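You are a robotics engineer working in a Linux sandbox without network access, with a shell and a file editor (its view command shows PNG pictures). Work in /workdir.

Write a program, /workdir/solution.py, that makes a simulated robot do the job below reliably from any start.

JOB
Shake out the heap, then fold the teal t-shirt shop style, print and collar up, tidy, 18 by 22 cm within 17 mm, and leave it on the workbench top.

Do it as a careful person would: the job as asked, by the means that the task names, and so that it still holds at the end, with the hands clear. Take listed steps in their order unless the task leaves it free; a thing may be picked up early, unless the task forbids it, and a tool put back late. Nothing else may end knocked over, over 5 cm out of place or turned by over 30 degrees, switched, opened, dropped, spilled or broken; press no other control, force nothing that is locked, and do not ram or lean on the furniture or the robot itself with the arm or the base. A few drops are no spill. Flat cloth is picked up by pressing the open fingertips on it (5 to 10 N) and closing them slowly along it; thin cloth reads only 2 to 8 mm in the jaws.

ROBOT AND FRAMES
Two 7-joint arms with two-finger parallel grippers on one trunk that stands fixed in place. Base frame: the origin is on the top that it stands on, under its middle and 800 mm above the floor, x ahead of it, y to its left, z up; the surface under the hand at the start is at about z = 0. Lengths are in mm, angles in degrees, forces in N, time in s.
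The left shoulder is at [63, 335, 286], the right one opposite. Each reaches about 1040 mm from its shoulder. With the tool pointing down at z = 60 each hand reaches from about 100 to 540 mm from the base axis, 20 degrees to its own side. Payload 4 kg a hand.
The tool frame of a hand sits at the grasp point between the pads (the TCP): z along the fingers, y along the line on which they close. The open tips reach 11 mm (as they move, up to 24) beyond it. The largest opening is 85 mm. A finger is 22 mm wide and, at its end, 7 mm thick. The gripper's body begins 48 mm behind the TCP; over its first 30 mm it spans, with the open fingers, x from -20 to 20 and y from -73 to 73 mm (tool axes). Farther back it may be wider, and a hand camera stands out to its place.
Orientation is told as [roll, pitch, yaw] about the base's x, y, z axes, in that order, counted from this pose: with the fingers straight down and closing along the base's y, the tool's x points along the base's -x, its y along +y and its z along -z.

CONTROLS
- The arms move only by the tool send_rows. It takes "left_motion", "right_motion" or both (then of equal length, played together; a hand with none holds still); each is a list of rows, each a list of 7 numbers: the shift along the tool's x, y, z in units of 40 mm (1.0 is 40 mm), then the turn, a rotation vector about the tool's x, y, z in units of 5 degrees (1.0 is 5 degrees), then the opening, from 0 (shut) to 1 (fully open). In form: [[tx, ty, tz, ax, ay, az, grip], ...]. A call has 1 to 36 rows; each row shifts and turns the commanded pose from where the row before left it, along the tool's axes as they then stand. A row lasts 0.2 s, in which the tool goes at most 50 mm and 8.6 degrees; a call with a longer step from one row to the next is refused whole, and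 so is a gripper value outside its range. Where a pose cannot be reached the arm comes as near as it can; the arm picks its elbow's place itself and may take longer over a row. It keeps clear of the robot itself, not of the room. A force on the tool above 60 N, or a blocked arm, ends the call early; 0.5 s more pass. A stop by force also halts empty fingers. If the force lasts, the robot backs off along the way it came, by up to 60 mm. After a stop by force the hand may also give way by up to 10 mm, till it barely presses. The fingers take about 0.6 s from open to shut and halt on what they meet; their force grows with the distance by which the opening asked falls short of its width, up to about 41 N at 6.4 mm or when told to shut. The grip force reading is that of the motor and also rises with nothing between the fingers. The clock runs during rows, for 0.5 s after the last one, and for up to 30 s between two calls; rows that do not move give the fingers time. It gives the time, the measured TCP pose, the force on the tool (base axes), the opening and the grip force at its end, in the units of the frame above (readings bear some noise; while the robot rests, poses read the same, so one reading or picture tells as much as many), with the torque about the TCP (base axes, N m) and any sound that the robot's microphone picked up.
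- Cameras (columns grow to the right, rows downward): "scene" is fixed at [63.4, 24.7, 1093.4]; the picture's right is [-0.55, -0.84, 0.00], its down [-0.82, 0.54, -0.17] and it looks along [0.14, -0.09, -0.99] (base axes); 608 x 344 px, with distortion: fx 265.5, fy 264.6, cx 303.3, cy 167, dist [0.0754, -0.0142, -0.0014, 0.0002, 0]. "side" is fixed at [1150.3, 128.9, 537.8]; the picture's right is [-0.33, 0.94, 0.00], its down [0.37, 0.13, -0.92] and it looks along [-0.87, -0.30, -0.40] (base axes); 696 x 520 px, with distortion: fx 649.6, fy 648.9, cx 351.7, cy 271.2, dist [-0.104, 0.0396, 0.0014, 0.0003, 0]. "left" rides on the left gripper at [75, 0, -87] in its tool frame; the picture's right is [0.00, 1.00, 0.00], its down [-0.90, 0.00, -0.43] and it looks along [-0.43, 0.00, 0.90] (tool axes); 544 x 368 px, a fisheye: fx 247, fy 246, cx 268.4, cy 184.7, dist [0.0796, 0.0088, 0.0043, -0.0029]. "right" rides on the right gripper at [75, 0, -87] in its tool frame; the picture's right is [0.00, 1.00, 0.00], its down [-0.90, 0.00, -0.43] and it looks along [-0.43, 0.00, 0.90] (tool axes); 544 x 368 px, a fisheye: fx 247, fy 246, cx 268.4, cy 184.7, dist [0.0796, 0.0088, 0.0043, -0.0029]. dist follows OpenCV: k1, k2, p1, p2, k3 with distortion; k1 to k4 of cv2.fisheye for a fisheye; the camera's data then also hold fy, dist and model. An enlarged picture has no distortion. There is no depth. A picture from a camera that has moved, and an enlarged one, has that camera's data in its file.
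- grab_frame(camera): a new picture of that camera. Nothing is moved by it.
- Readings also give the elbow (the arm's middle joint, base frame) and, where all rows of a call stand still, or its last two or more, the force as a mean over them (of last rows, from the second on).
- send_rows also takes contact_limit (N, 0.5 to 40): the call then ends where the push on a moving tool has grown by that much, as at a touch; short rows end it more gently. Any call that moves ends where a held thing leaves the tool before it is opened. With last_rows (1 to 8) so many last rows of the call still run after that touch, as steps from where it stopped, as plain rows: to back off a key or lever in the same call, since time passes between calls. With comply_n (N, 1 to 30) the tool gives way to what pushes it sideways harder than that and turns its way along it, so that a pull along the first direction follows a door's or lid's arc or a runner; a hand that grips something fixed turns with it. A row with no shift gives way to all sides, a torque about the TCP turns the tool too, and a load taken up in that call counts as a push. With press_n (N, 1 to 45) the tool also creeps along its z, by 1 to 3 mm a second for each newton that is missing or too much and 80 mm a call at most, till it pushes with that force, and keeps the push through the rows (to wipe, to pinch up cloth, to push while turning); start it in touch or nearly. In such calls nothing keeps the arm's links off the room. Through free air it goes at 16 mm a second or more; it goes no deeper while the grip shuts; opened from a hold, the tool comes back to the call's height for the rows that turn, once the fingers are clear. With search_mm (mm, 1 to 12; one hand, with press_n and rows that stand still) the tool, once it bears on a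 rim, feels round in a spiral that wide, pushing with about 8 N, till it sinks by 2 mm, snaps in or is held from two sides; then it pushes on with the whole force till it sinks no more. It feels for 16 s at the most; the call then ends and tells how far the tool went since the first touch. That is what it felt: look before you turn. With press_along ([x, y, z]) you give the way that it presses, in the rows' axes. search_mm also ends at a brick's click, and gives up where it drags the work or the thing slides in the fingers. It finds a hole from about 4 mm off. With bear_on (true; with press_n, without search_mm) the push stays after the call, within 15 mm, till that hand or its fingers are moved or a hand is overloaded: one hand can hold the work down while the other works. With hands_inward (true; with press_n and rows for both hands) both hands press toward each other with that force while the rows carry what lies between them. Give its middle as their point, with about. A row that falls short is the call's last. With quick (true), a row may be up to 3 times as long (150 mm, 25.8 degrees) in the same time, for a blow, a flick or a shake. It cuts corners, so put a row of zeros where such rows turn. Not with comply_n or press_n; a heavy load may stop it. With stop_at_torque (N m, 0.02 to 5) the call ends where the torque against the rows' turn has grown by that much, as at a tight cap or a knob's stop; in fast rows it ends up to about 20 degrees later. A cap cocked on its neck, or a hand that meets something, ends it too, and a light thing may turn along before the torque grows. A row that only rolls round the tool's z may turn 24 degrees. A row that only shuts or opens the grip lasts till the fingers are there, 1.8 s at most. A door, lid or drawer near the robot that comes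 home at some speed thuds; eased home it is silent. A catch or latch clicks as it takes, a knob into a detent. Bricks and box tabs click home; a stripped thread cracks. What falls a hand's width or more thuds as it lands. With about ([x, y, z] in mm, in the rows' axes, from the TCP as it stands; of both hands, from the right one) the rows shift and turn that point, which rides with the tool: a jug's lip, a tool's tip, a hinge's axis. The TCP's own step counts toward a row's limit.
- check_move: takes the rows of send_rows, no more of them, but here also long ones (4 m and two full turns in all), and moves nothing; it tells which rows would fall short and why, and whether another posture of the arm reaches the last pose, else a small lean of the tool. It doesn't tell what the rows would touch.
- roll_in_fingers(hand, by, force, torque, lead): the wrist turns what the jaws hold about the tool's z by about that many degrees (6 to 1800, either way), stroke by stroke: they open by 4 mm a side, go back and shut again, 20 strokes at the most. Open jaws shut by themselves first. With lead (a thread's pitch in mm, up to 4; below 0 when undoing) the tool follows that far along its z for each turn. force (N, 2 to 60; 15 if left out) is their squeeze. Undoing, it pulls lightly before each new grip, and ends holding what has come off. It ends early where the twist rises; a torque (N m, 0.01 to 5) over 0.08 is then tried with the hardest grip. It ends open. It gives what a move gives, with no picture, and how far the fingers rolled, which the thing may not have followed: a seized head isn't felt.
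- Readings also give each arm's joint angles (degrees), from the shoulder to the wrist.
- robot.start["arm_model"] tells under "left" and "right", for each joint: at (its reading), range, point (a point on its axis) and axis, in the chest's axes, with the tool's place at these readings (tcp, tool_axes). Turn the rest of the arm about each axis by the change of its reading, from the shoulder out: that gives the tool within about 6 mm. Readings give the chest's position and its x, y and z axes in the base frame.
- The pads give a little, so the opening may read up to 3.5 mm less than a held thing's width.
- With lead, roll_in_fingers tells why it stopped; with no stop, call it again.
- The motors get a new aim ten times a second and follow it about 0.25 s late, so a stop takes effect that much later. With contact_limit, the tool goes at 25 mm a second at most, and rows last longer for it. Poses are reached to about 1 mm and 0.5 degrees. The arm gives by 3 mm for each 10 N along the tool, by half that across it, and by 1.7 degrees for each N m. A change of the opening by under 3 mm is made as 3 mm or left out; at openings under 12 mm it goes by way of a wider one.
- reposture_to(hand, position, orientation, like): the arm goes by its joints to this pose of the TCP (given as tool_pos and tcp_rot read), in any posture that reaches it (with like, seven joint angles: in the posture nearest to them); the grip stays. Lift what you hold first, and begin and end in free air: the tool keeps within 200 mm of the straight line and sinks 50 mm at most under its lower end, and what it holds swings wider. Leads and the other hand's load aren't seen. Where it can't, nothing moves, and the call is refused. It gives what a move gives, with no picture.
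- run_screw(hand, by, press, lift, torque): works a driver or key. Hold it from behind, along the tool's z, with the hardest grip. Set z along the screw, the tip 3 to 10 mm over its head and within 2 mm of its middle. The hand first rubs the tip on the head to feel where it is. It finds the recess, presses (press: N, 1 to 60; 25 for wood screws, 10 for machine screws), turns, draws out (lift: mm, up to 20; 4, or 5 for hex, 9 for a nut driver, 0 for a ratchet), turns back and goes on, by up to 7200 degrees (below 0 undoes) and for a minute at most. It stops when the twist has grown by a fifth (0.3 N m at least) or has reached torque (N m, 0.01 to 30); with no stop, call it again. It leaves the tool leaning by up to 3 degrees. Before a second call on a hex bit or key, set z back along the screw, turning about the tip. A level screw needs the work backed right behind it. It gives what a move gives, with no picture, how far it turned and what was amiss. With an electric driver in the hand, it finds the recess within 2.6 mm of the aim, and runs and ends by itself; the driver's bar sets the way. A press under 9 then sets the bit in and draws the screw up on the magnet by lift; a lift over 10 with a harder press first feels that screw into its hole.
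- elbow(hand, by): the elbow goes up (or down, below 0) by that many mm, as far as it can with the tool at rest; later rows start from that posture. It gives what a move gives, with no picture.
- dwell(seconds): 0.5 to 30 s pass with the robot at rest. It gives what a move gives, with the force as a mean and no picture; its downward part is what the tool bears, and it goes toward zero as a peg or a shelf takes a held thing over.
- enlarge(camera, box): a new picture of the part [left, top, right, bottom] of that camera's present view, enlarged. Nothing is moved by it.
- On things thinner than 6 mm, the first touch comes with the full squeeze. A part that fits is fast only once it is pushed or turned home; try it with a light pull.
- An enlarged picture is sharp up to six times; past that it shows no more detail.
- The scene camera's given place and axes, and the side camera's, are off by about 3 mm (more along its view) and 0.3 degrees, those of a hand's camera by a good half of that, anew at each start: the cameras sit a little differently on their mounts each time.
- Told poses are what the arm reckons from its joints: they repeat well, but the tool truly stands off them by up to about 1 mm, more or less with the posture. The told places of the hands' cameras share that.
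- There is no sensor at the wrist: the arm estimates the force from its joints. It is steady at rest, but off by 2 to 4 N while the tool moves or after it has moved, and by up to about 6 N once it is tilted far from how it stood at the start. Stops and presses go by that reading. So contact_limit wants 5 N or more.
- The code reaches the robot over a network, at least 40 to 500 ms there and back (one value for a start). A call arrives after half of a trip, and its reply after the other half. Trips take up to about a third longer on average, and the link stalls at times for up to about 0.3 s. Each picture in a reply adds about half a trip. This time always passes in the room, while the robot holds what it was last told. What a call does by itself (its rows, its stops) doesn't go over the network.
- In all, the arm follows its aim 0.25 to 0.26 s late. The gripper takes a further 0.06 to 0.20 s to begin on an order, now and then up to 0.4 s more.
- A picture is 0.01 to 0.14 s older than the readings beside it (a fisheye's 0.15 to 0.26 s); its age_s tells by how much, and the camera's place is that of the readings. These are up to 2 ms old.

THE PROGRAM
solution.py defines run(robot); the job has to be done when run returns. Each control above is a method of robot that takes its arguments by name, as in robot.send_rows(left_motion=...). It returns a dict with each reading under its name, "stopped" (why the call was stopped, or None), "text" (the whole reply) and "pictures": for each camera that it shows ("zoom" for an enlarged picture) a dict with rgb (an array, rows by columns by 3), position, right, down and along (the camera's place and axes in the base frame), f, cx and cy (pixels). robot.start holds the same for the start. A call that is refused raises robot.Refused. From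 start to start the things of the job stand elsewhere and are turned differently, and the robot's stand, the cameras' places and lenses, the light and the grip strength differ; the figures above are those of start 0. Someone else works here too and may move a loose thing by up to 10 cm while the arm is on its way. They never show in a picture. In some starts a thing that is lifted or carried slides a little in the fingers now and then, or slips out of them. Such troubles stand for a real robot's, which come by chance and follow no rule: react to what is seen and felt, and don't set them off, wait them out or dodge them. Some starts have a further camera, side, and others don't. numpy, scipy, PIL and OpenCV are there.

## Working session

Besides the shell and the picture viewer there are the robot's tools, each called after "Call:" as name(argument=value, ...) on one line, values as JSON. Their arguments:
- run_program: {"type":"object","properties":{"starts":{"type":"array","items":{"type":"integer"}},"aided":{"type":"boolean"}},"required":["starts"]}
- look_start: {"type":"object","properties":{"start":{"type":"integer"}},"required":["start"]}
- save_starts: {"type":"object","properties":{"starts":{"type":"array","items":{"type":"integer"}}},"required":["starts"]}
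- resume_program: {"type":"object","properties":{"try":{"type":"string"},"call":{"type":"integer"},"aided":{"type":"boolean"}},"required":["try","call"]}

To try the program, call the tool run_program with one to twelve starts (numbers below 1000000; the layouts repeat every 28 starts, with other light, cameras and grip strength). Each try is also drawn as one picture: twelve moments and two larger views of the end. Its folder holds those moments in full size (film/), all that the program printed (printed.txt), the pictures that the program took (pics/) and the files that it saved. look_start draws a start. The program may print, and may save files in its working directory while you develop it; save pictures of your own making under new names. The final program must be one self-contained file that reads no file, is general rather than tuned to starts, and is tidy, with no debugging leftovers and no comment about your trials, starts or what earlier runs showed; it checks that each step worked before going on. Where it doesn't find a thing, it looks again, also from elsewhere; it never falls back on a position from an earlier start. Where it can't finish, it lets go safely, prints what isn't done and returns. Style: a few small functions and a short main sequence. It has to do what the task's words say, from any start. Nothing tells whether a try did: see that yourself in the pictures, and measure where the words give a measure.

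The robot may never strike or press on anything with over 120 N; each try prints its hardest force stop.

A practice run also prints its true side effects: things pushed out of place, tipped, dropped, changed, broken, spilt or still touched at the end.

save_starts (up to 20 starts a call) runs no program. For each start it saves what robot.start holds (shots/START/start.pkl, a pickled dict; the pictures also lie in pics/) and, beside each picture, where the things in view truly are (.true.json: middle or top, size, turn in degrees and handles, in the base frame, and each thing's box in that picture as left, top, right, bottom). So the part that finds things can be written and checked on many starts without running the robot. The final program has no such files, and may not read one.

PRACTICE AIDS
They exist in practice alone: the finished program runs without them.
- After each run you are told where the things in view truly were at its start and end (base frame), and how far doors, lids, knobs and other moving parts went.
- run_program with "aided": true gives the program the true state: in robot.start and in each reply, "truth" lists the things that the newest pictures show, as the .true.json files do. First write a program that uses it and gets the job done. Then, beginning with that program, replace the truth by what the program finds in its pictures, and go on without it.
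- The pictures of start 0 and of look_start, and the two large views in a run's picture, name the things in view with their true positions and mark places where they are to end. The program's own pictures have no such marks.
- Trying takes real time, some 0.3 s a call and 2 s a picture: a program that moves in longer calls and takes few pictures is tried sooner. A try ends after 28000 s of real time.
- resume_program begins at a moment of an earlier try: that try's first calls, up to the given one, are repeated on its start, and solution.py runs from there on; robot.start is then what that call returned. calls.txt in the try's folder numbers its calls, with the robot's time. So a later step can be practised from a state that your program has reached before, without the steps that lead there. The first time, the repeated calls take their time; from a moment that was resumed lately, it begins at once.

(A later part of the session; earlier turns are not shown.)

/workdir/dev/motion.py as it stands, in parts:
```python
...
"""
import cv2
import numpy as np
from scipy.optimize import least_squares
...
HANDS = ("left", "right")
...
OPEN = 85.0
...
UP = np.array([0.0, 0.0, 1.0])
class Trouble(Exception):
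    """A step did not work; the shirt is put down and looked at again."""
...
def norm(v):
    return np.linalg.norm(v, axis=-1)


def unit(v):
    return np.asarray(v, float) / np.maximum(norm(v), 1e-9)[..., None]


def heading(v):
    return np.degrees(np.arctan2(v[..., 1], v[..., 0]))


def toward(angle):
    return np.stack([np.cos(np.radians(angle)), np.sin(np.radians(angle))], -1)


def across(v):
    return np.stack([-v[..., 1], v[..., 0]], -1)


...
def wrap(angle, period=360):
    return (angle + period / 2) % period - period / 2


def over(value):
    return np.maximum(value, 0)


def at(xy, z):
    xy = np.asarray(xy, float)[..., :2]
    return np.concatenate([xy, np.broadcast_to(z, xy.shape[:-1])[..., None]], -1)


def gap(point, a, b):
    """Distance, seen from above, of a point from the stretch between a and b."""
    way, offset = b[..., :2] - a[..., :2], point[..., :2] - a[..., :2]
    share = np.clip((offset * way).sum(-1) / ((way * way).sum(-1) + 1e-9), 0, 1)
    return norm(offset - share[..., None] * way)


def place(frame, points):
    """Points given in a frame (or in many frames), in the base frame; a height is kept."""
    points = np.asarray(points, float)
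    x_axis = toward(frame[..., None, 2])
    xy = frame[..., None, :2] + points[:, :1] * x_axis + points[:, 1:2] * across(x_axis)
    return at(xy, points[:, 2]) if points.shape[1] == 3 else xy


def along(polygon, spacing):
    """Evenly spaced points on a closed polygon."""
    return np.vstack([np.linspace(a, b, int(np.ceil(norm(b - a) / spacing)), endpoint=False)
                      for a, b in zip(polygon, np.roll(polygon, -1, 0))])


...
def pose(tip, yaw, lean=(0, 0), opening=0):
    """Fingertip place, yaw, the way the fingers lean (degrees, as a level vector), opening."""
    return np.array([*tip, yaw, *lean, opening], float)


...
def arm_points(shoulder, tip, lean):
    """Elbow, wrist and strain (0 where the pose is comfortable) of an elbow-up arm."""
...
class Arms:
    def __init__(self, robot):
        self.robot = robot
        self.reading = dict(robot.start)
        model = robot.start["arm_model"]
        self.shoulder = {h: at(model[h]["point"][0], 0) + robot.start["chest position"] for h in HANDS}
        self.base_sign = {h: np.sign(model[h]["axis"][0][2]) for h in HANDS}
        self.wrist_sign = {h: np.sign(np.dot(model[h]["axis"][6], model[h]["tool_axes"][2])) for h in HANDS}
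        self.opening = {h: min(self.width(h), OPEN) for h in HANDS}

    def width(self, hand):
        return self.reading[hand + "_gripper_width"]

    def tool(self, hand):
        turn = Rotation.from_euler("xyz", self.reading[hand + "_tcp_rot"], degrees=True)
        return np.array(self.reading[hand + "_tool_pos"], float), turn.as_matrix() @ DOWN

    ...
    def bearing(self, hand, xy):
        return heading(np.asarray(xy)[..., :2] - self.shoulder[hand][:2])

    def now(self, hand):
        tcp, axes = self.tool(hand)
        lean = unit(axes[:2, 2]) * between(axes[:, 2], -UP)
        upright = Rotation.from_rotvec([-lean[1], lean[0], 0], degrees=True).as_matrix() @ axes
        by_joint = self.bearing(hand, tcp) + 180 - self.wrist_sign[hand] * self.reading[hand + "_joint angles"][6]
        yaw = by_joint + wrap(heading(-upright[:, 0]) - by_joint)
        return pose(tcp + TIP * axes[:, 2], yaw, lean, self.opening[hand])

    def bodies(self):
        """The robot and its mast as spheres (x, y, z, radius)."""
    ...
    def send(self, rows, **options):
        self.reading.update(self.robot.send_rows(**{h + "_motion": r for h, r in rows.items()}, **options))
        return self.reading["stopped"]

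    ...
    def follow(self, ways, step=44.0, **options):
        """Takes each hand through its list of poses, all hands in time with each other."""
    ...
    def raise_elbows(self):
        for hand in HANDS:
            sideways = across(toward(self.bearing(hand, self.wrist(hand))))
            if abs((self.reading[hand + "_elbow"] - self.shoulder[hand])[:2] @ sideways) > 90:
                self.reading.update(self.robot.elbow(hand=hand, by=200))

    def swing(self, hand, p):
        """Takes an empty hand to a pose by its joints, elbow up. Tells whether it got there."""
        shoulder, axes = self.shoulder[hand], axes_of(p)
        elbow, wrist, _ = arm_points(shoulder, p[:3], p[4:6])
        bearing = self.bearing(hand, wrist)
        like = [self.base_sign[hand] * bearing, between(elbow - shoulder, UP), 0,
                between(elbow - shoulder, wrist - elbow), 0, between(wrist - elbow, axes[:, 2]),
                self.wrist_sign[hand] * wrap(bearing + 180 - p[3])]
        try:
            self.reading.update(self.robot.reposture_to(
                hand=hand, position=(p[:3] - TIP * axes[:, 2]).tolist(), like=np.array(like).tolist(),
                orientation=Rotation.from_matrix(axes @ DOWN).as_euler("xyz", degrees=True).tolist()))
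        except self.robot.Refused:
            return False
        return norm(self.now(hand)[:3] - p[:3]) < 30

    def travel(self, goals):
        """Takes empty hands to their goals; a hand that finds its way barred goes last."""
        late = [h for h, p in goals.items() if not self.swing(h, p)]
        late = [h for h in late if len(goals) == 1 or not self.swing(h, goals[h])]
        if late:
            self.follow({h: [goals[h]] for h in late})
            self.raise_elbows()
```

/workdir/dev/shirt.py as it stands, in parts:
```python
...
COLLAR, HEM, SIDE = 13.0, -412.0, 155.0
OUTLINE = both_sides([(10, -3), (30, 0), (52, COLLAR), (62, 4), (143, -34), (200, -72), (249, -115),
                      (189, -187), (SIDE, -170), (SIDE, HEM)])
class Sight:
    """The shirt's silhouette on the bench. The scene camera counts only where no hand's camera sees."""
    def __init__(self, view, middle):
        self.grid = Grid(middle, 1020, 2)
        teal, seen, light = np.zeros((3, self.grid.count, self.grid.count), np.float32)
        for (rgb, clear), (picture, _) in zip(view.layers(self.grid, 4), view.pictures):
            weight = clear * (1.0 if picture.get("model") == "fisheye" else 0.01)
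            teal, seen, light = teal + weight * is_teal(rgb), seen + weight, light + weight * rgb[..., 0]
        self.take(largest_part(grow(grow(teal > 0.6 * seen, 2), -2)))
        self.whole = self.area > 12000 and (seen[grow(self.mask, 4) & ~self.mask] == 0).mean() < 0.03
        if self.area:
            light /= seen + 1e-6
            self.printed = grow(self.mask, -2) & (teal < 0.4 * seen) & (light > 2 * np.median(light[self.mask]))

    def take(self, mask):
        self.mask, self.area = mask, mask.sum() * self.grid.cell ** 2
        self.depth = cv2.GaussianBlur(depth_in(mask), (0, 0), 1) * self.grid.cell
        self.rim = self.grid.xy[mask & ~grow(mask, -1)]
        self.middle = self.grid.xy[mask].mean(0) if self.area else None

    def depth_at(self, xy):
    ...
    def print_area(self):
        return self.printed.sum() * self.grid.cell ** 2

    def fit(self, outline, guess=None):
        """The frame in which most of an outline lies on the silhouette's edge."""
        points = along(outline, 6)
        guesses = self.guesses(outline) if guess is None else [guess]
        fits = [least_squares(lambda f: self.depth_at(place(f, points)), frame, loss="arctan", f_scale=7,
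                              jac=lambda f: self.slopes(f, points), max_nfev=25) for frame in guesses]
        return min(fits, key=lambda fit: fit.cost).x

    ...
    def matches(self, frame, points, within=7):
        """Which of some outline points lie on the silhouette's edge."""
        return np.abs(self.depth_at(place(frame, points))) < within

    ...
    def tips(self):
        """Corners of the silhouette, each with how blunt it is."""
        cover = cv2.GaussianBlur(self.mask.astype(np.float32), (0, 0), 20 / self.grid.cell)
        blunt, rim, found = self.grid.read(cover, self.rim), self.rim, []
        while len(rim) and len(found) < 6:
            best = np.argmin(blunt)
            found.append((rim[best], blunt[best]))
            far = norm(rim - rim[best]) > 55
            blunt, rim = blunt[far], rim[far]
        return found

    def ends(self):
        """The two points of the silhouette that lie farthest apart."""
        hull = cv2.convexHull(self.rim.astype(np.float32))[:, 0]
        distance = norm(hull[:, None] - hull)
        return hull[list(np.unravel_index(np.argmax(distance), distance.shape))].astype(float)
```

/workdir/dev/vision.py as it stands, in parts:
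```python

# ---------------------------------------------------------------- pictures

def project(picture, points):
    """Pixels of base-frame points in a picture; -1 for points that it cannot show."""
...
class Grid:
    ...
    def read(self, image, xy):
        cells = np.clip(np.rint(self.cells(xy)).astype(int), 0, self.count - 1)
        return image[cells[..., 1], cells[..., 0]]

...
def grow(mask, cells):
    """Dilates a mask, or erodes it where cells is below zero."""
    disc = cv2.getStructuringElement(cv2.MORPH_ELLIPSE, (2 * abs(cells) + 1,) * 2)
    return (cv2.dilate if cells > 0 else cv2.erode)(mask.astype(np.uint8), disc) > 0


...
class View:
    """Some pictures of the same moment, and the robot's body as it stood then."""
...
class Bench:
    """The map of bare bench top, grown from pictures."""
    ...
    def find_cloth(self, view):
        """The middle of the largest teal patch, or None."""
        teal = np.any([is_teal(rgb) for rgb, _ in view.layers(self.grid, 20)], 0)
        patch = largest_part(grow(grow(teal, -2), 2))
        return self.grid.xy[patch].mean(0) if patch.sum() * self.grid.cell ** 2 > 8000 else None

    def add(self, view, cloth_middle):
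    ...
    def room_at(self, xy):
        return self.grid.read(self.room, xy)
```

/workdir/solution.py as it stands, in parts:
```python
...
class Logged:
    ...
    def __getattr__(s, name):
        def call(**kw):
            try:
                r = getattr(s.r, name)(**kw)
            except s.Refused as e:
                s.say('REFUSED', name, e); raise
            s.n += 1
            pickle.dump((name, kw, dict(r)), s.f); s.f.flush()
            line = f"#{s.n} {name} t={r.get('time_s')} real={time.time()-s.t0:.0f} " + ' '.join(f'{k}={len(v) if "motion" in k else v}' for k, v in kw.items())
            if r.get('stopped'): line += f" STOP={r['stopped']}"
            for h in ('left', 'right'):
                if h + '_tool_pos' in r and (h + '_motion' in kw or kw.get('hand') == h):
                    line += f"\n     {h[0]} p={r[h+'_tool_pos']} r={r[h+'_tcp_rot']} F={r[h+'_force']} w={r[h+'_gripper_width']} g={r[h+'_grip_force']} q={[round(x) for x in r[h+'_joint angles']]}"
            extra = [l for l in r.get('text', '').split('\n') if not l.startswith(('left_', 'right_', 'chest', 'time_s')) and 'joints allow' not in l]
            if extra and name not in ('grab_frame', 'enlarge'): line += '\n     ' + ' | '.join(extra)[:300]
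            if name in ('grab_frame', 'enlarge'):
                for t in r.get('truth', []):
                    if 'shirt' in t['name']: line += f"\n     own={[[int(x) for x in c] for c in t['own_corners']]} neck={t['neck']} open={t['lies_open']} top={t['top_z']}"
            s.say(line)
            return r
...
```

View /workdir/v/a.png

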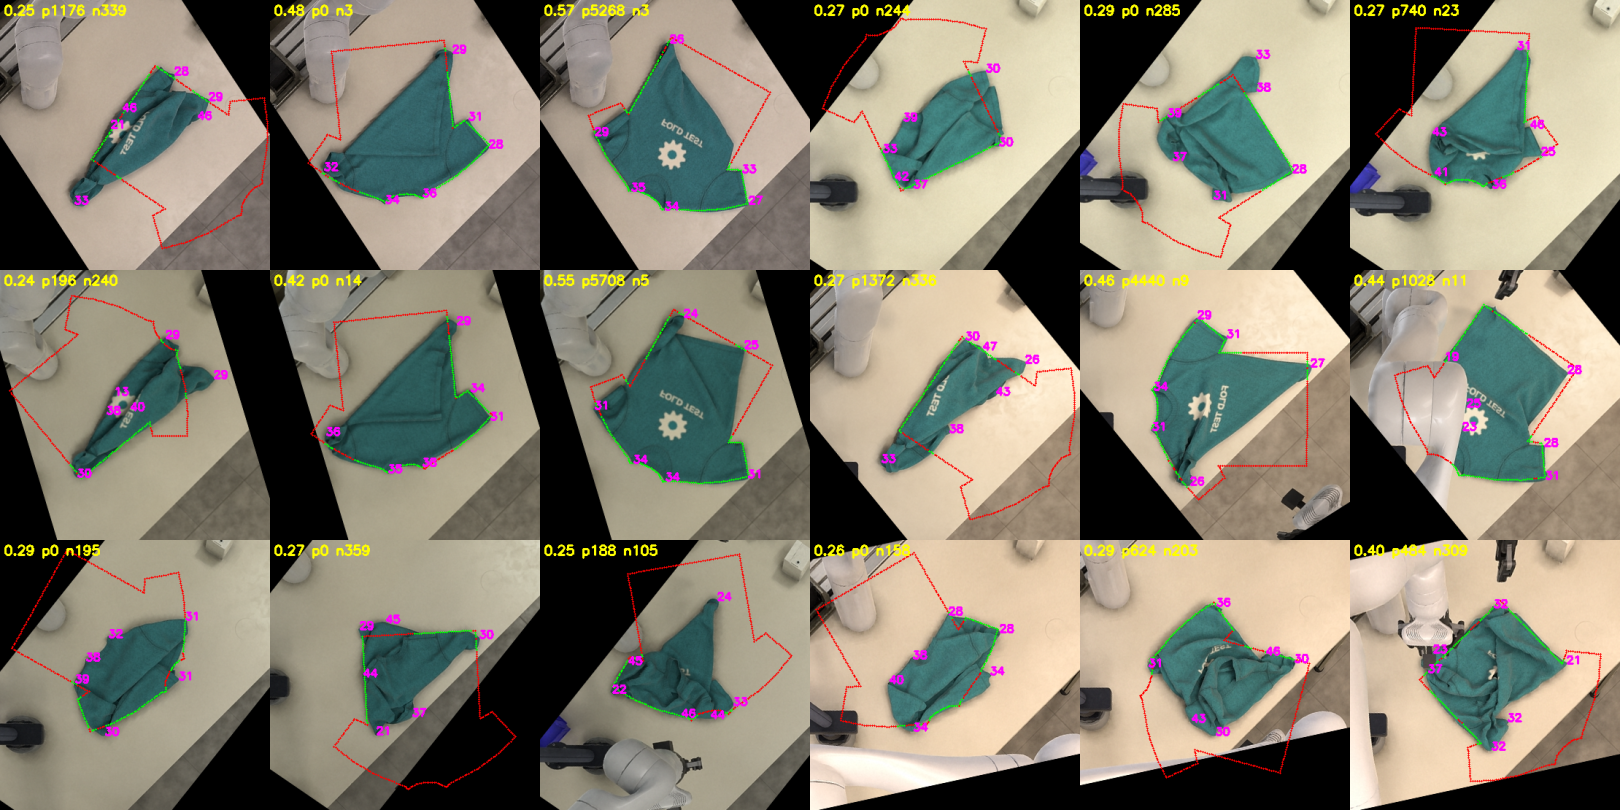

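```bash
cd /workdir && python3 - <<'E'
s=open('dev/shirt.py').read()
s=s.replace('''        blunt, rim, found = self.grid.read(cover, self.rim), self.rim, []
        while len(rim) and len(found) < 6:
            best = np.argmin(blunt)
            found.append((rim[best], blunt[best]))
            far = norm(rim - rim[best]) > 55
            blunt, rim = blunt[far], rim[far]
        return found
''','''        corners, found = self.hull, []
        while len(corners):
            blunt = self.grid.read(cover, corners)
            found.append((corners[np.argmin(blunt)], blunt.min()))
            corners = corners[norm(corners - found[-1][0]) > 50]
        return found
''')
s=s.replace('''        hull = cv2.convexHull(self.rim.astype(np.float32))[:, 0]
        distance = norm(hull[:, None] - hull)
        return hull[list(np.unravel_index(np.argmax(distance), distance.shape))].astype(float)
''','''        distance = norm(self.hull[:, None] - self.hull)
        return self.hull[list(np.unravel_index(np.argmax(distance), distance.shape))]
''')
s=s.replace('''        self.rim = self.grid.xy[mask & ~grow(mask, -1)]
        self.middle = self.grid.xy[mask].mean(0) if self.area else None
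''','''        if self.area:
            self.middle = self.grid.xy[mask].mean(0)
            self.hull = cv2.convexHull(self.grid.xy[mask].astype(np.float32))[:, 0].astype(float)
''')
s=s.replace("grow(grow(teal > 0.6 * seen, 2), -2)","grow(grow(teal > 0.6 * seen, 4), -4)")
open('dev/shirt.py','w').write(s)
E
cat > dev/plan.py <<'E'


# ---------------------------------------------------------------- choosing places

def other(hand):
    return HANDS[1 - HANDS.index(hand)]


class Planner:
    """Costs, roughly in mm of shortfall, of places for the hands and the cloth."""

    def __init__(self, arms, bench):
        self.arms, self.bench = arms, bench
        radius, height, lean = np.meshgrid(np.arange(5, 1500, 10), np.arange(0, 640, 20), np.arange(-35, 71, 5),
                                           indexing="ij")
        tip, leans = np.stack([radius, 0 * radius, height], -1), np.stack([lean, 0 * lean], -1)
        strain = arm_points(arms.shoulder["left"] * UP, tip, leans)[2] + 5 * over(np.abs(lean) - 30 - height / 4)
        self.table = (3 * strain + np.abs(lean) * np.where(height < 100, 0.6, 0.2) + 3 * over(175 - radius)).min(-1)

    def effort(self, hand, tips):
        shoulder, other_base = self.arms.shoulder[hand], self.arms.shoulder[other(hand)]
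        radius = np.minimum(norm((tips - shoulder)[..., :2]), 1490)
        cost = self.table[(radius / 10).astype(int), np.rint(tips[..., 2] / 20).astype(int)]
        cost = cost + 3 * over(165 - gap(np.zeros(2), shoulder, tips)) + 3 * over(190 - gap(other_base, shoulder, tips))
        return cost + over(np.where(tips[..., 2] < 140, 45, 10) - self.bench.room_at(tips))

    def crowding(self, left, right):
        a, b = (self.arms.shoulder[h] for h in HANDS)

        def parted(p, q, start, end):
            normal = across((end - start)[..., :2])
            return ((p - start)[..., :2] * normal).sum(-1) * ((q - start)[..., :2] * normal).sum(-1) < 0

        apart = np.minimum(gap(left, b, right), gap(right, a, left))
        crossed = parted(a, left, b, right) & parted(b, right, a, left)
        return 3 * over(np.minimum(norm((left - right)[..., :2]), 190) - np.where(crossed, -apart, apart))

    def pair(self, left, right):
        """The cost of a path for both hands: its worst point, and a little of the rest."""
        cost = self.effort("left", left) + self.effort("right", right) + self.crowding(left, right)
        return cost.max(-1) + 0.3 * cost.mean(-1)

    def cramped(self, points, margin=15):
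        short = over(margin - self.bench.room_at(points))
        return short.max(-1) + 3 * short.mean(-1)

    def best_frame(self, cost):
        spots = self.bench.grid.xy[::5, ::5].reshape(-1, 2)
        spots = spots[(self.bench.room_at(spots) > 0) & (norm(spots - (250, 0)) < 650)]
        frames = np.vstack([at(spots, angle) for angle in np.arange(-180.0, 180, 15)])
        nearby = np.mgrid[-24:25:8, -24:25:8, -12:13:4].reshape(3, -1).T
        frames = (frames[np.argsort(cost(frames))[:6], None] + nearby).reshape(-1, 3)
        costs = cost(frames)
        return costs.min(), frames[np.argmin(costs)]

    def fold_cost(self, frames, fold):
        """The costs of a fold with the left hand at its first grip, and at its second."""
        first, second = (place(frames, path[::len(path) // 2]) for path in fold)
        return np.stack([self.pair(first, second), self.pair(second, first)])

    def folds_cost(self, frames):
        return sum(self.fold_cost(frames, fold).min(0) for fold in (side_fold(1), side_fold(-1), top_fold()))

    def lay(self, held, grip, length, shape, sides, then):
        """Where to lay what both hands hold. The grip is the left hand's place in the cloth's frame for side 1."""
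        def paths(frames, side):
            ways = [place(frames, laying(s * grip[0], grip[1], length)) for s in (side, -side)]
            halfway = [at((way[..., :1, :2] + held[h]) / 2, length * 0.8) for h, way in zip(HANDS, ways)]
            return [np.concatenate(parts, -2) for parts in zip(halfway, ways)]

        def cost(frames, side):
            return self.pair(*paths(frames, side)) + self.cramped(place(frames, shape)) + then(frames)

        return min(((*self.best_frame(lambda frames: cost(frames, side)), side) for side in sides), key=lambda c: c[0])

    def strip(self, hand, start):
        """Where one hand hangs and shakes the shirt, and the frame in which it then draws it out."""
        def cost(frames):
            head, tail = (place(frames, [(0, y, 0)]) for y in (0, 30 - STRIP))
            drawing = self.effort(hand, place(frames, [(0, -STRIP, 300), (0, -STRIP / 2, 160), (0, 0, 0)])).max(-1)
            return (np.minimum(self.pair(head, tail), self.pair(tail, head)) + drawing
                    + self.cramped(place(frames, [(0, y) for y in np.linspace(-STRIP, -60, 6)]), 110)
                    + 0.05 * norm(tail[..., 0, :2] - start))

        frame = self.best_frame(cost)[1]
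        tail = place(frame, [(0, -STRIP)])[0]
        spots = self.bench.grid.xy[::3, ::3].reshape(-1, 2)
        spots = spots[self.bench.room_at(spots) > 0]
        ways = np.concatenate([np.linspace(end, spots, 7, axis=1)[:, 1:] for end in (start, tail)], 1)
        costs = (self.effort(hand, at(spots, HANG)) + self.effort(hand, at(ways, 300)).max(-1)
                 + self.cramped(ways, 100) + 0.1 * norm(spots - start) + 0.2 * norm(spots - tail))
        return spots[np.argmin(costs)], frame

    def viewpoints(self, target, turn):
        """Poses from which the hands' cameras see a place, for the hands that can get there."""
        offsets = np.vstack([r * toward(np.arange(turn, turn + 360, 20)) for r in (100, 170, 240, 310, 380)])
        tips = np.vstack([at(target + offsets, z) for z in (330, 380, 430)])
        leans = unit(target - tips[:, :2]) * np.degrees(np.arctan(norm(target - tips[:, :2]) / tips[:, 2]))[:, None]
        plain = 0.5 * (430 - tips[:, 2]) + 2 * over(norm(leans) - 22) + 0.3 * over(-self.bench.room_at(tips) - 60)
        costs = {}
        for hand in HANDS:
            shoulder = self.arms.shoulder[hand]
            _, wrists, strain = arm_points(shoulder, tips, leans)
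            clear = np.minimum(gap(np.zeros(2), shoulder, wrists), gap(np.zeros(2), wrists, tips))
            costs[hand] = (plain + 10 * strain + 5 * over(185 - clear) + 0.02 * norm((tips - shoulder)[:, :2])
                           + 5 * over(230 - gap(self.arms.shoulder[other(hand)], wrists, tips)))
        both = (costs["left"][:, None] + costs["right"] + 2 * self.crowding(tips[:, None], tips)
                + 3 * over(280 - norm(tips[:, None, :2] - tips[:, :2])))
        picks = dict(zip(HANDS, np.unravel_index(np.argmin(both), both.shape)))
        if both.min() > 260:
            hand = min(HANDS, key=lambda h: costs[h].min())
            picks = {hand: np.argmin(costs[hand])}
        poses = {}
        for hand, i in picks.items():
            middle = self.arms.bearing(hand, tips[i]) + 180
            twist = wrap(heading(leans[i]) + 180 - middle)
            poses[hand] = pose(tips[i], middle + (twist if abs(twist) < 150 else wrap(twist, 180)), leans[i], OPEN)
        return poses

    def parking(self, hand, busy):
        """A resting pose clear of the places that the other hand goes to."""
        spots = at(self.arms.shoulder[hand][:2] + 340 * toward(np.arange(-140, 141, 10)), 300)[:, None]
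        apart = gap(spots, self.arms.shoulder[other(hand)], busy)
        apart = np.minimum(apart, gap(busy, self.arms.shoulder[hand], spots)).min(-1)
        costs = (self.effort(hand, spots)[:, 0] + 3 * over(300 - apart)
                 + 0.05 * norm(spots[:, 0] - self.arms.now(hand)[:3]))
        spot = spots[np.argmin(costs), 0]
        return self.arms.reach(hand, spot, self.arms.bearing(hand, spot) + 180)
E
cat > dev/paths.py <<'E'


# ---------------------------------------------------------------- paths, in the cloth's frame

STRIP, HANG = 480.0, 540.0    # the shirt's length when it hangs from a tip, and the hand's height then


def laying(x, y, length):
    """From hanging above the far edge to lying drawn out, for a hand that ends at (x, y)."""
    return np.array([(x, y - length - 45, length + 30), (x, y - length + 15, length - 20),
                     (x, y - length / 2, length / 2), (x, y, 10)])


def arc(start, end, height, landing):
    share = (1 - np.cos(np.linspace(0.5, np.pi, 7))) / 2
    heights = height * np.sin(np.linspace(0.5, np.pi, 7)) + landing * share
    return np.vstack([at(start, 0), at(np.add(start, share[:, None] * np.subtract(end, start)), heights), at(end, landing)])


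def side_fold(side, crease=90.0):
    """The paths of the sleeve and of the hem's corner."""
    return [arc((side * x, y), (side * (2 * crease - x + BEND), y), 0.8 * (x - crease), 12) for x, y in SIDE_GRIPS]


def top_fold(length=220.0):
    """The paths of the two upper corners."""
    x, y = TOP_GRIP
    crease = COLLAR - length
    return [arc((s * x, y), (s * x, 2 * crease - y - 2 * BEND), 0.8 * (y - crease), 20) for s in (1, -1)]


BEND = 9.0
SIDE_GRIPS = [(215, -120), (141, -392)]
TOP_GRIP = (72, -18)
E
cat > dev/act.py <<'E'


# ---------------------------------------------------------------- handling the cloth

PINCH = 44.0


def shortening(opening):
    """How far the fingertips draw back as they open."""
    return 13.3 * (opening / OPEN) ** 2.8


class Worker:
    def __init__(self, robot):
        self.robot, self.arms, self.bench = robot, Arms(robot), Bench()
        self.planner = Planner(self.arms, self.bench)
        self.cloth = None

    def view(self, cameras):
        return View([self.robot.grab_frame(camera=c)["pictures"][c] for c in cameras], self.arms.bodies())

    def view_of(self, target, turn=0):
        arms, goals = self.arms, self.planner.viewpoints(target, turn)
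        busy = np.array([p[:3] for p in goals.values()])
        arms.travel({h: goals[h] if h in goals else self.planner.parking(h, busy) for h in HANDS})
        arms.follow({h: [p] for h, p in goals.items()})
        return self.view(["scene", *goals])

    def survey(self):
        """Finds the shirt and maps the bare bench around it and between the arms."""
        pictures = self.robot.start["pictures"]
        first = View([pictures[c] for c in ("scene", *HANDS)], self.arms.bodies())
        self.cloth = self.bench.find_cloth(first)
        if self.cloth is not None:
            self.bench.add(first, self.cloth)
        second = self.view_of(np.array([280.0, 0.0]))
        self.cloth = self.bench.find_cloth(second) if self.cloth is None else self.cloth
        sight = self.look()
        self.bench.add(second, self.cloth)
        return sight

    def look(self):
        for attempt, elsewhere in enumerate([(300, 0), (400, 450), (400, -450), (100, 750), (100, -750), (300, 0)]):
            view = self.view_of(np.array(elsewhere, float) if self.cloth is None else self.cloth, 7 * attempt)
            self.cloth = self.bench.find_cloth(view)
            if self.cloth is not None:
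                sight = Sight(view, self.cloth)
                if sight.whole:
                    self.cloth = sight.middle
                    self.bench.add(view, self.cloth)
                    return sight
        raise Trouble("the shirt is not to be seen")

    def grip_pose(self, hand, spot, outward, later, away=None):
        """The pose for a pinch. Later: where the hand will be and how far it will have turned."""
        swivel, lean = (grid.ravel() for grid in np.meshgrid(np.arange(-90, 91, 15), np.arange(-35, 36, 2.5)))
        middle = self.arms.bearing(hand, spot) + 180
        yaw = middle + wrap(heading(outward) + np.array([[90], [-90]]) + swivel - middle)
        leans = lean[:, None] * toward(yaw)
        wrist, strain = arm_points(self.arms.shoulder[hand], at(spot, 0), leans)[1:]
        twists = np.abs([yaw - middle, yaw + later[1] - self.arms.bearing(hand, later[0]) - 180]).max(0)
        cost = 5 * strain + 0.5 * np.abs(swivel) + 0.6 * np.abs(lean) + 0.05 * twists + 3 * over(twists - 145)
        cost += over(150 - norm(wrist[..., :2]))
        if away is not None:
            camera = spot - 75 * toward(yaw) - 2 * leans
            cost += over(230 - norm(camera - away)) + over(210 - norm(wrist[..., :2] - away))
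        best = np.unravel_index(np.argmin(cost), cost.shape)
        return pose(at(spot, 0), yaw[best], leans[best], PINCH)

    def pinch(self, grips, height=16):
        """Presses the open fingertips on the cloth and closes them along it."""
        arms = self.arms
        arms.travel({h: arms.reach(h, at(p, 150), p[3], p[4:6]) for h, p in grips.items()})
        arms.follow({h: [p + pose(UP * z, 0) for z in (70, height)] for h, p in grips.items()})
        for hand, p in grips.items():
            if not arms.follow({hand: [p - pose(UP * 14, 0)]}, step=5, contact_limit=6):
                raise Trouble("the fingers did not meet the bench")
        ways = {}
        for hand in grips:
            touch = arms.now(hand)
            ways[hand] = [pose(touch[:3] + UP * (shortening(PINCH) - shortening(opening) + 0.1 * i - 1.3),
                               touch[3], touch[4:6], opening)
                          for i, opening in enumerate(PINCH * np.array([0.8, 0.6, 0.4, 0.2, 0, 0]))]
        arms.follow(ways)
        if min(arms.width(h) for h in grips) < 1.2:
            raise Trouble("the fingers closed on nothing")

    def release(self, hands, onward):
        """Opens the fingers, slips them off the cloth's edge and lifts them."""
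        ways = {}
        for hand in hands:
            p = self.arms.now(hand)
            rise = 0.4 * np.abs(p[4:6] @ toward(p[3] + 90))
            ways[hand] = [self.arms.reach(hand, p[:3] + at(onward * ahead, up), p[3], p[4:6], opening)
                          for ahead, up, opening in ((1, rise / 2, 18), (2, rise, 36), (4, rise, 36), (45, rise, 36),
                                                     (45, 150, 36))]
        self.arms.follow(ways, step=30)

    def shake(self, hands, stroke, times):
        down = {h: np.append(self.arms.tool(h)[1].T @ (-stroke * UP / 40), [0, 0, 0, 0]) for h in hands}
        stopped = self.arms.send({h: [row.tolist(), (-row).tolist()] * times for h, row in down.items()}, quick=True)
        if stopped:
            raise Trouble(stopped)

    def put_down(self):
        """Lets go of whatever is held, low over the bench, and lifts the hands."""
        arms = self.arms
        for hand in HANDS:
            p = arms.now(hand)
            if arms.opening[hand] < 10 and arms.width(hand) > 1.2 and p[2] > 100:
                spots = self.bench.grid.xy[self.bench.room > 60]
                costs = (self.planner.effort(hand, at(spots, 100)) + 0.3 * norm(spots - p[:2])
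                         + over(130 - self.bench.room_at(spots)) + over(250 - norm(spots - arms.now(other(hand))[:2])))
                with contextlib.suppress(Trouble):
                    arms.follow({hand: [arms.reach(hand, at(spots[np.argmin(costs)], z)) for z in (p[2], 90)]})
        for hand in HANDS:
            p = arms.now(hand)
            with contextlib.suppress(Trouble):
                arms.follow({hand: [arms.reach(hand, at(p, z), p[3], p[4:6], PINCH)
                                    for z in (p[2] + 2, p[2] + 4, p[2] + 6, max(p[2] + 8, 200))]})

    def shake_out(self, sight, shunned):
        """Lifts the shirt by a tip, shakes it and draws it out on the bench. Gives the tip."""
        arms, planner = self.arms, self.planner

        def cost(choice):
            hand, point, blunt = choice
            return (planner.effort(hand, at(sight.tip(point)[0], 0)) + 600 * blunt - 0.3 * norm(point - sight.middle)
                    + sum(over(80 - norm(point - p)) for p in shunned))

        hand, point, _ = min(((h, *tip) for h in HANDS for tip in sight.tips()), key=cost)
        spot, outward = sight.tip(point)
        hang, frame = planner.strip(hand, spot)
        tail, head = place(frame, [(0, -STRIP), (0, 0)])
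        onward = unit(head - tail)
        way = np.array([at(spot, 200), at(hang, HANG), at(tail + 40 * onward, STRIP - 60), at(tail + 200 * onward, 240), at(head, 10)])
        if norm(hang - tail) > 150:
            way[2:4, 2] = 250, 150
        arms.travel({other(hand): planner.parking(other(hand), way)})
        grip = self.grip_pose(hand, spot, outward, (spot, 0))
        self.pinch({hand: grip}, 30)
        last_yaw = self.grip_pose(hand, head, onward, (head, 0))[3]
        yaws = [grip[3], arms.bearing(hand, hang) + 180, *(last_yaw + arms.bearing(hand, way[2:]) - arms.bearing(hand, head))]
        poses = [arms.reach(hand, tip, yaw) for tip, yaw in zip(way, yaws)]
        arms.follow({hand: poses[:2]})
        arms.raise_elbows()
        self.shake([hand], 70, 3)
        arms.follow({hand: poses[2:3]})
        arms.raise_elbows()
        arms.follow({hand: poses[3:]}, step=36)
        self.release([hand], onward)
        self.cloth = (head + tail) / 2
        return head

    def lay(self, spots, grip, length, frame, side, stretch):
        """Lifts the shirt by two places, spreads and shakes it, and lays it down drawn out."""
        arms = self.arms
        paths = {h: place(frame, laying(s * grip[0], grip[1], length)) for h, s in zip(HANDS, (side, -side))}
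        line, onward = unit(paths["left"][0] - paths["right"][0])[:2], toward(frame[2] + 90)
        turn = wrap(heading(line) - heading(spots["left"][0] - spots["right"][0]))
        grips = {h: self.grip_pose(h, *spots[h], (paths[h][2], turn), spots[other(h)][0]) for h in HANDS}
        self.pinch(grips)
        apart = {"left": at(line, 0), "right": at(-line, 0)}
        slack = 2 * grip[0] - norm(spots["left"][0] - spots["right"][0]) * (0.92 if stretch else 1)

        def poses(hand, tips, slack, lean=(0, 0)):
            return [arms.reach(hand, tip - apart[hand] * slack / 2, grips[hand][3] + turn, lean) for tip in tips]

        arms.follow({h: [arms.reach(h, at(p, 120), p[3], p[4:6]), *poses(h, paths[h][:1], slack)] for h, p in grips.items()})
        arms.raise_elbows()
        if stretch:
            arms.follow({h: poses(h, paths[h][:1], -60) for h in HANDS}, step=8, contact_limit=5)
            slack = 2 * grip[0] + 16 - norm(arms.now("left")[:2] - arms.now("right")[:2])
            arms.follow({h: poses(h, paths[h][:1], slack) for h in HANDS})
        self.shake(HANDS, 50, 2)
        arms.follow({h: poses(h, paths[h][1:3], slack) + poses(h, paths[h][3:], slack, -LAY_LEAN * onward) for h in HANDS}, step=35)
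        self.release(HANDS, onward)
        self.cloth = place(frame, [(0, grip[1] - length / 2)])[0]

    def spread_by_ends(self, sight):
        """Holds the drawn-out shirt by its two ends, so that it falls open. Tells whether both are in reach."""
        ends = [sight.tip(point) for point in sight.ends()]
        cost, spots = self.share_out(ends)
        if cost > 150:
            return False
        grip, length = (235, 0), 300
        shape = np.array([(235, 0), (-235, 0), (0, 0), (170, -280), (-170, -280), (0, -310), (210, -150), (-210, -150)])
        then = lambda frames: 0.5 * self.planner.pair_either(*(place(frames, [(x, -200, 0)]) for x in (140, -140)))
        _, frame, side = self.planner.lay({h: s[0] for h, s in spots.items()}, grip, length, shape, (1, -1), then)
        self.lay(spots, grip, length, frame, side, True)
        return True

    def share_out(self, two):
        options = [dict(zip(HANDS, order)) for order in (two, two[::-1])]
        costs = [self.planner.pair(*(at(spots[h][0][None], 0) for h in HANDS)) for spots in options]
        return min(costs), options[np.argmin(costs)]

    def lay_face_down(self, frame, face_up, grip):
        """Takes the shirt by both shoulders, or by the hem's corners, and lays it on its print."""
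        planner, plans = self.planner, []
        by_hem = grip[1] < HEM / 2
        outward = toward(frame[2] + (-90 if by_hem else 90))
        flip = np.array([1, -1 if by_hem else 1])
        length = COLLAR - grip[1] if by_hem else grip[1] - HEM
        turned = np.array([0, 0, 180 * by_hem])
        for side in (1, -1):
            points = place(frame, [(s * grip[0], grip[1]) for s in (side, -side)])
            reach = planner.pair(at(points[:1], 0), at(points[1:], 0))
            if reach < 400:
                cost, goal, end_side = planner.lay(dict(zip(HANDS, points)), grip * flip, length, along(OUTLINE, 120) * flip,
                                                   [side * flip[1] * (-1 if face_up else 1)], lambda frames: 0.5 * planner.folds_cost(frames + turned))
                plans.append((reach + cost, {h: (p, outward) for h, p in zip(HANDS, points)}, goal, end_side))
        if not plans:
            return False
        cost, spots, goal, side = min(plans, key=lambda plan: plan[0])
        self.lay(spots, grip * flip, length, goal, side, False)
        return True

    def fold(self, frame, fold):
        """Pinches the cloth at the start of two paths and carries it over along them."""
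        arms = self.arms
        order = HANDS if np.argmin(self.planner.fold_cost(frame, fold)) == 0 else HANDS[::-1]
        paths = {h: place(frame, path) for h, path in zip(order, fold)}
        onward = unit(paths["left"][-1, :2] - paths["left"][0, :2])
        grips = {h: self.grip_pose(h, path[0, :2], onward, (path[-1], 0), paths[other(h)][0, :2]) for h, path in paths.items()}
        self.pinch(grips)
        ways = {}
        for hand, path in paths.items():
            leans = grips[hand][4:6] - FOLD_LEAN * np.linspace(0, 1, len(path))[:, None] * onward
            ways[hand] = [arms.reach(hand, tip, grips[hand][3], lean) for tip, lean in zip(path[1:], leans[1:])]
        arms.follow(ways, step=30)
        self.release(HANDS, onward)


LAY_LEAN = FOLD_LEAN = 0
E
python3 - <<'E'
s=open('/workdir/dev/plan.py').read()
s=s.replace('''    def cramped(''','''    def pair_either(self, first, second):
        return np.minimum(self.pair(first, second), self.pair(second, first))

    def cramped(''')
s=s.replace("np.minimum(self.pair(head, tail), self.pair(tail, head))","self.pair_either(head, tail)")
open('/workdir/dev/plan.py','w').write(s)
s=open('/workdir/dev/motion.py').read()
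s=s.replace('import cv2\n','import contextlib\n\nimport cv2\n')
open('/workdir/dev/motion.py','w').write(s)
E
cat > dev/main.py <<'E'


# ---------------------------------------------------------------- the job

SHOULDER_LINE = along(OUTLINE, 6)[(along(OUTLINE, 6)[:, 1] > -36)]
SHOULDER_GRIP = np.array([125.0, -40.0])
HEM_GRIP = np.array([138.0, -398.0])


def flatten(worker, sight, rounds):
    last, shunned = None, []
    for _ in range(rounds):
        try:
            frame = sight.fit(OUTLINE)
            share = sight.matches(frame, along(OUTLINE, 6), 10).mean()
            face_up = sight.print_area() > 600
            shoulders = sight.matches(frame, SHOULDER_LINE).mean()
            note(f"area {sight.area} share {share:.2f} shoulders {shoulders:.2f} print {sight.print_area()} frame {frame.round()} long {norm(np.subtract(*sight.ends())):.0f} last {last}", sight, frame)
            if share > 0.8 and not face_up and last == AFTER:
                return sight, frame
            if last == "shoulders" and AFTER == "hem" and share > 0.6 and worker.lay_face_down(frame, face_up, HEM_GRIP):
                last = "hem"
            elif shoulders > 0.75 and share > 0.35 and worker.lay_face_down(frame, face_up, SHOULDER_GRIP):
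                last = "shoulders"
            elif last == "tip" and norm(np.subtract(*sight.ends())) > 400 and worker.spread_by_ends(sight):
                last = "ends"
            else:
                shunned = [worker.shake_out(sight, shunned)]
                last = "tip"
        except Trouble as trouble:
            print("Starting a step over:", trouble)
            worker.put_down()
            last = None
        sight = worker.look()
    return sight, sight.fit(OUTLINE)


def run(robot):
    robot = instrument(robot)
    worker = Worker(robot)
    sight, frame = flatten(worker, worker.survey(), 5)
    note("flat?", sight, frame)
    if sight.matches(frame, along(OUTLINE, 6), 10).mean() < 0.6:
        return
    for fold in (side_fold(1), side_fold(-1), top_fold()):
        try:
            worker.fold(frame, fold)
        except Trouble as trouble:
            print(trouble)
            worker.put_down()
        sight = worker.look()
        note(f"rect {np.round(cv2.minAreaRect(sight.hull.astype(np.float32))[1])}", sight, frame)
E
cat > dev/log.py <<'E'


import pickle, time
LOG = None
class Logged:
    def __init__(s, robot):
        s.r = robot; s.start = robot.start; s.Refused = robot.Refused; s.t0 = time.time(); s.n = 0; s.k = 0; s.truth = None; s.t = 0
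        s.f = open('log.pkl', 'wb'); pickle.dump(('start', {}, dict(robot.start)), s.f); s.txt = open('log.txt', 'w')
    def say(s, *a): print(*a, file=s.txt, flush=True)
    def __getattr__(s, name):
        def call(**kw):
            try:
                r = getattr(s.r, name)(**kw)
            except s.Refused as e:
                s.say('REFUSED', name, kw.get('hand'), np.round(kw.get('position', 0)), e); raise
            s.n += 1; s.t = r.get('time_s') or s.t
            pickle.dump((name, kw, dict(r)), s.f); s.f.flush()
            line = f"#{s.n} {name} t={r.get('time_s')} real={time.time()-s.t0:.0f} " + ' '.join(f'{k}={len(v) if "motion" in k else np.round(v).astype(int).tolist() if isinstance(v, list) else v}' for k, v in kw.items() if k != 'orientation')
            if r.get('stopped'): line += f" STOP={r['stopped'][:100]}"
            for h in ('left', 'right'):
                if h + '_tool_pos' in r and (h + '_motion' in kw or kw.get('hand') == h):
                    line += f"\n     {h[0]} p={r[h+'_tool_pos']} r={[round(x) for x in r[h+'_tcp_rot']]} F={r[h+'_force']} w={r[h+'_gripper_width']} g={r[h+'_grip_force']} q={[round(x) for x in r[h+'_joint angles']]}"
            extra = [l for l in r.get('text', '').split('\n') if not l.startswith(('left_', 'right_', 'chest', 'time_s', 'stopped in')) and 'joints allow' not in l]
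            if extra and name not in ('grab_frame', 'enlarge'): line += '\n     ' + ' | '.join(extra)[:300]
            for t in r.get('truth', []):
                if 'shirt' in t['name']: s.truth = t
            s.say(line)
            return r
        return call
def note(text, sight=None, frame=None):
    if LOG is None: return
    LOG.say(f'NOTE #{LOG.n} t={LOG.t}', text)
    if sight is not None:
        LOG.k += 1
        if LOG.truth:
            t = LOG.truth; c = np.array(t['corners'])[:, :2]
            LOG.say(f"TRUTH open={t.get('lies_open')} top={t['top_z']} size={norm(c - np.roll(c, 1, 0)).round()[:2]}", {k: v for k, v in t.items() if k not in ('name', 'box', 'corners', 'lies_open', 'top_z')})
        pickle.dump((text, sight.view.pictures, sight.grid.origin + 510, frame, LOG.truth, LOG.n), open(f'sight{LOG.k:02d}.pkl', 'wb'))
def snap(worker, hand, rad=90):
    p = LOG.start['pictures'].get('side') or SIDE_CAM.setdefault('p', None) or SIDE_CAM.__setitem__('p', LOG.grab_frame(camera='side')['pictures']['side']) or SIDE_CAM['p']
    P = worker.arms.now(hand)[:3] - UP * (rad - 90); (u, v), r = project(p, P), p['f'] * rad / ((P - p['position']) @ p['along']); H, W = p['rgb'].shape[:2]
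    if r < u < W - r and r < v < H - r:
        LOG.enlarge(camera='side', box=[float(x) for x in (max(0, u - 1.3 * r), v - r, min(W, u + 1.3 * r), v + r)])
SIDE_CAM = {}
def instrument(robot):
    global LOG
    LOG = Logged(robot)
    init = Sight.__init__
    def keep(s, view, middle): init(s, view, middle); s.view = view
    Sight.__init__ = keep
    def logged(cls, name):
        f = getattr(cls, name)
        def g(*a, **k):
            t = time.process_time(); r = f(*a, **k); LOG.say('PLAN', name, str(r).replace('\n', ' ')[:200], f'{time.process_time() - t:.1f}s'); return r
        setattr(cls, name, g)
    np.set_printoptions(precision=0, suppress=True)
    for n in ('lay', 'strip'): logged(Planner, n)
    if 'variant' in globals(): variant(robot)
    return LOG
E
cat > dev/x1.py <<'E'


AFTER = "shoulders"
def variant(robot):
    global LAY_LEAN, FOLD_LEAN, AFTER
    k = int(robot.start['pictures']['scene']['rgb'].sum()) % 4
    LAY_LEAN = FOLD_LEAN = 30 * (k % 2)
    AFTER = ("shoulders", "hem")[k // 2]
    print('variant', LAY_LEAN, AFTER)
    rel, shake = Worker.release, Worker.shake
    def release(s, hands, onward):
        if len(hands) == 2: snap(s, 'left', 110)
        rel(s, hands, onward)
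    def shaken(s, hands, *a):
        shake(s, hands, *a)
        if len(hands) == 2: LOG.grab_frame(camera='side')
    Worker.release, Worker.shake = release, shaken
E
cat > dev/build.sh <<'E'
#!/bin/sh
cd /workdir/dev
if [ "$1" = final ]; then cat motion.py vision.py shirt.py paths.py plan.py act.py main.py | grep -v '^ *note(\|instrument(robot)' > ../solution.py
else cat motion.py vision.py shirt.py paths.py plan.py act.py main.py log.py $1 > ../solution.py; fi
E
chmod +x dev/build.sh; dev/build.sh x1.py; python3 -c "import ast;ast.parse(open('solution.py').read())"; wc -l solution.py
```

```text
981 solution.py
```

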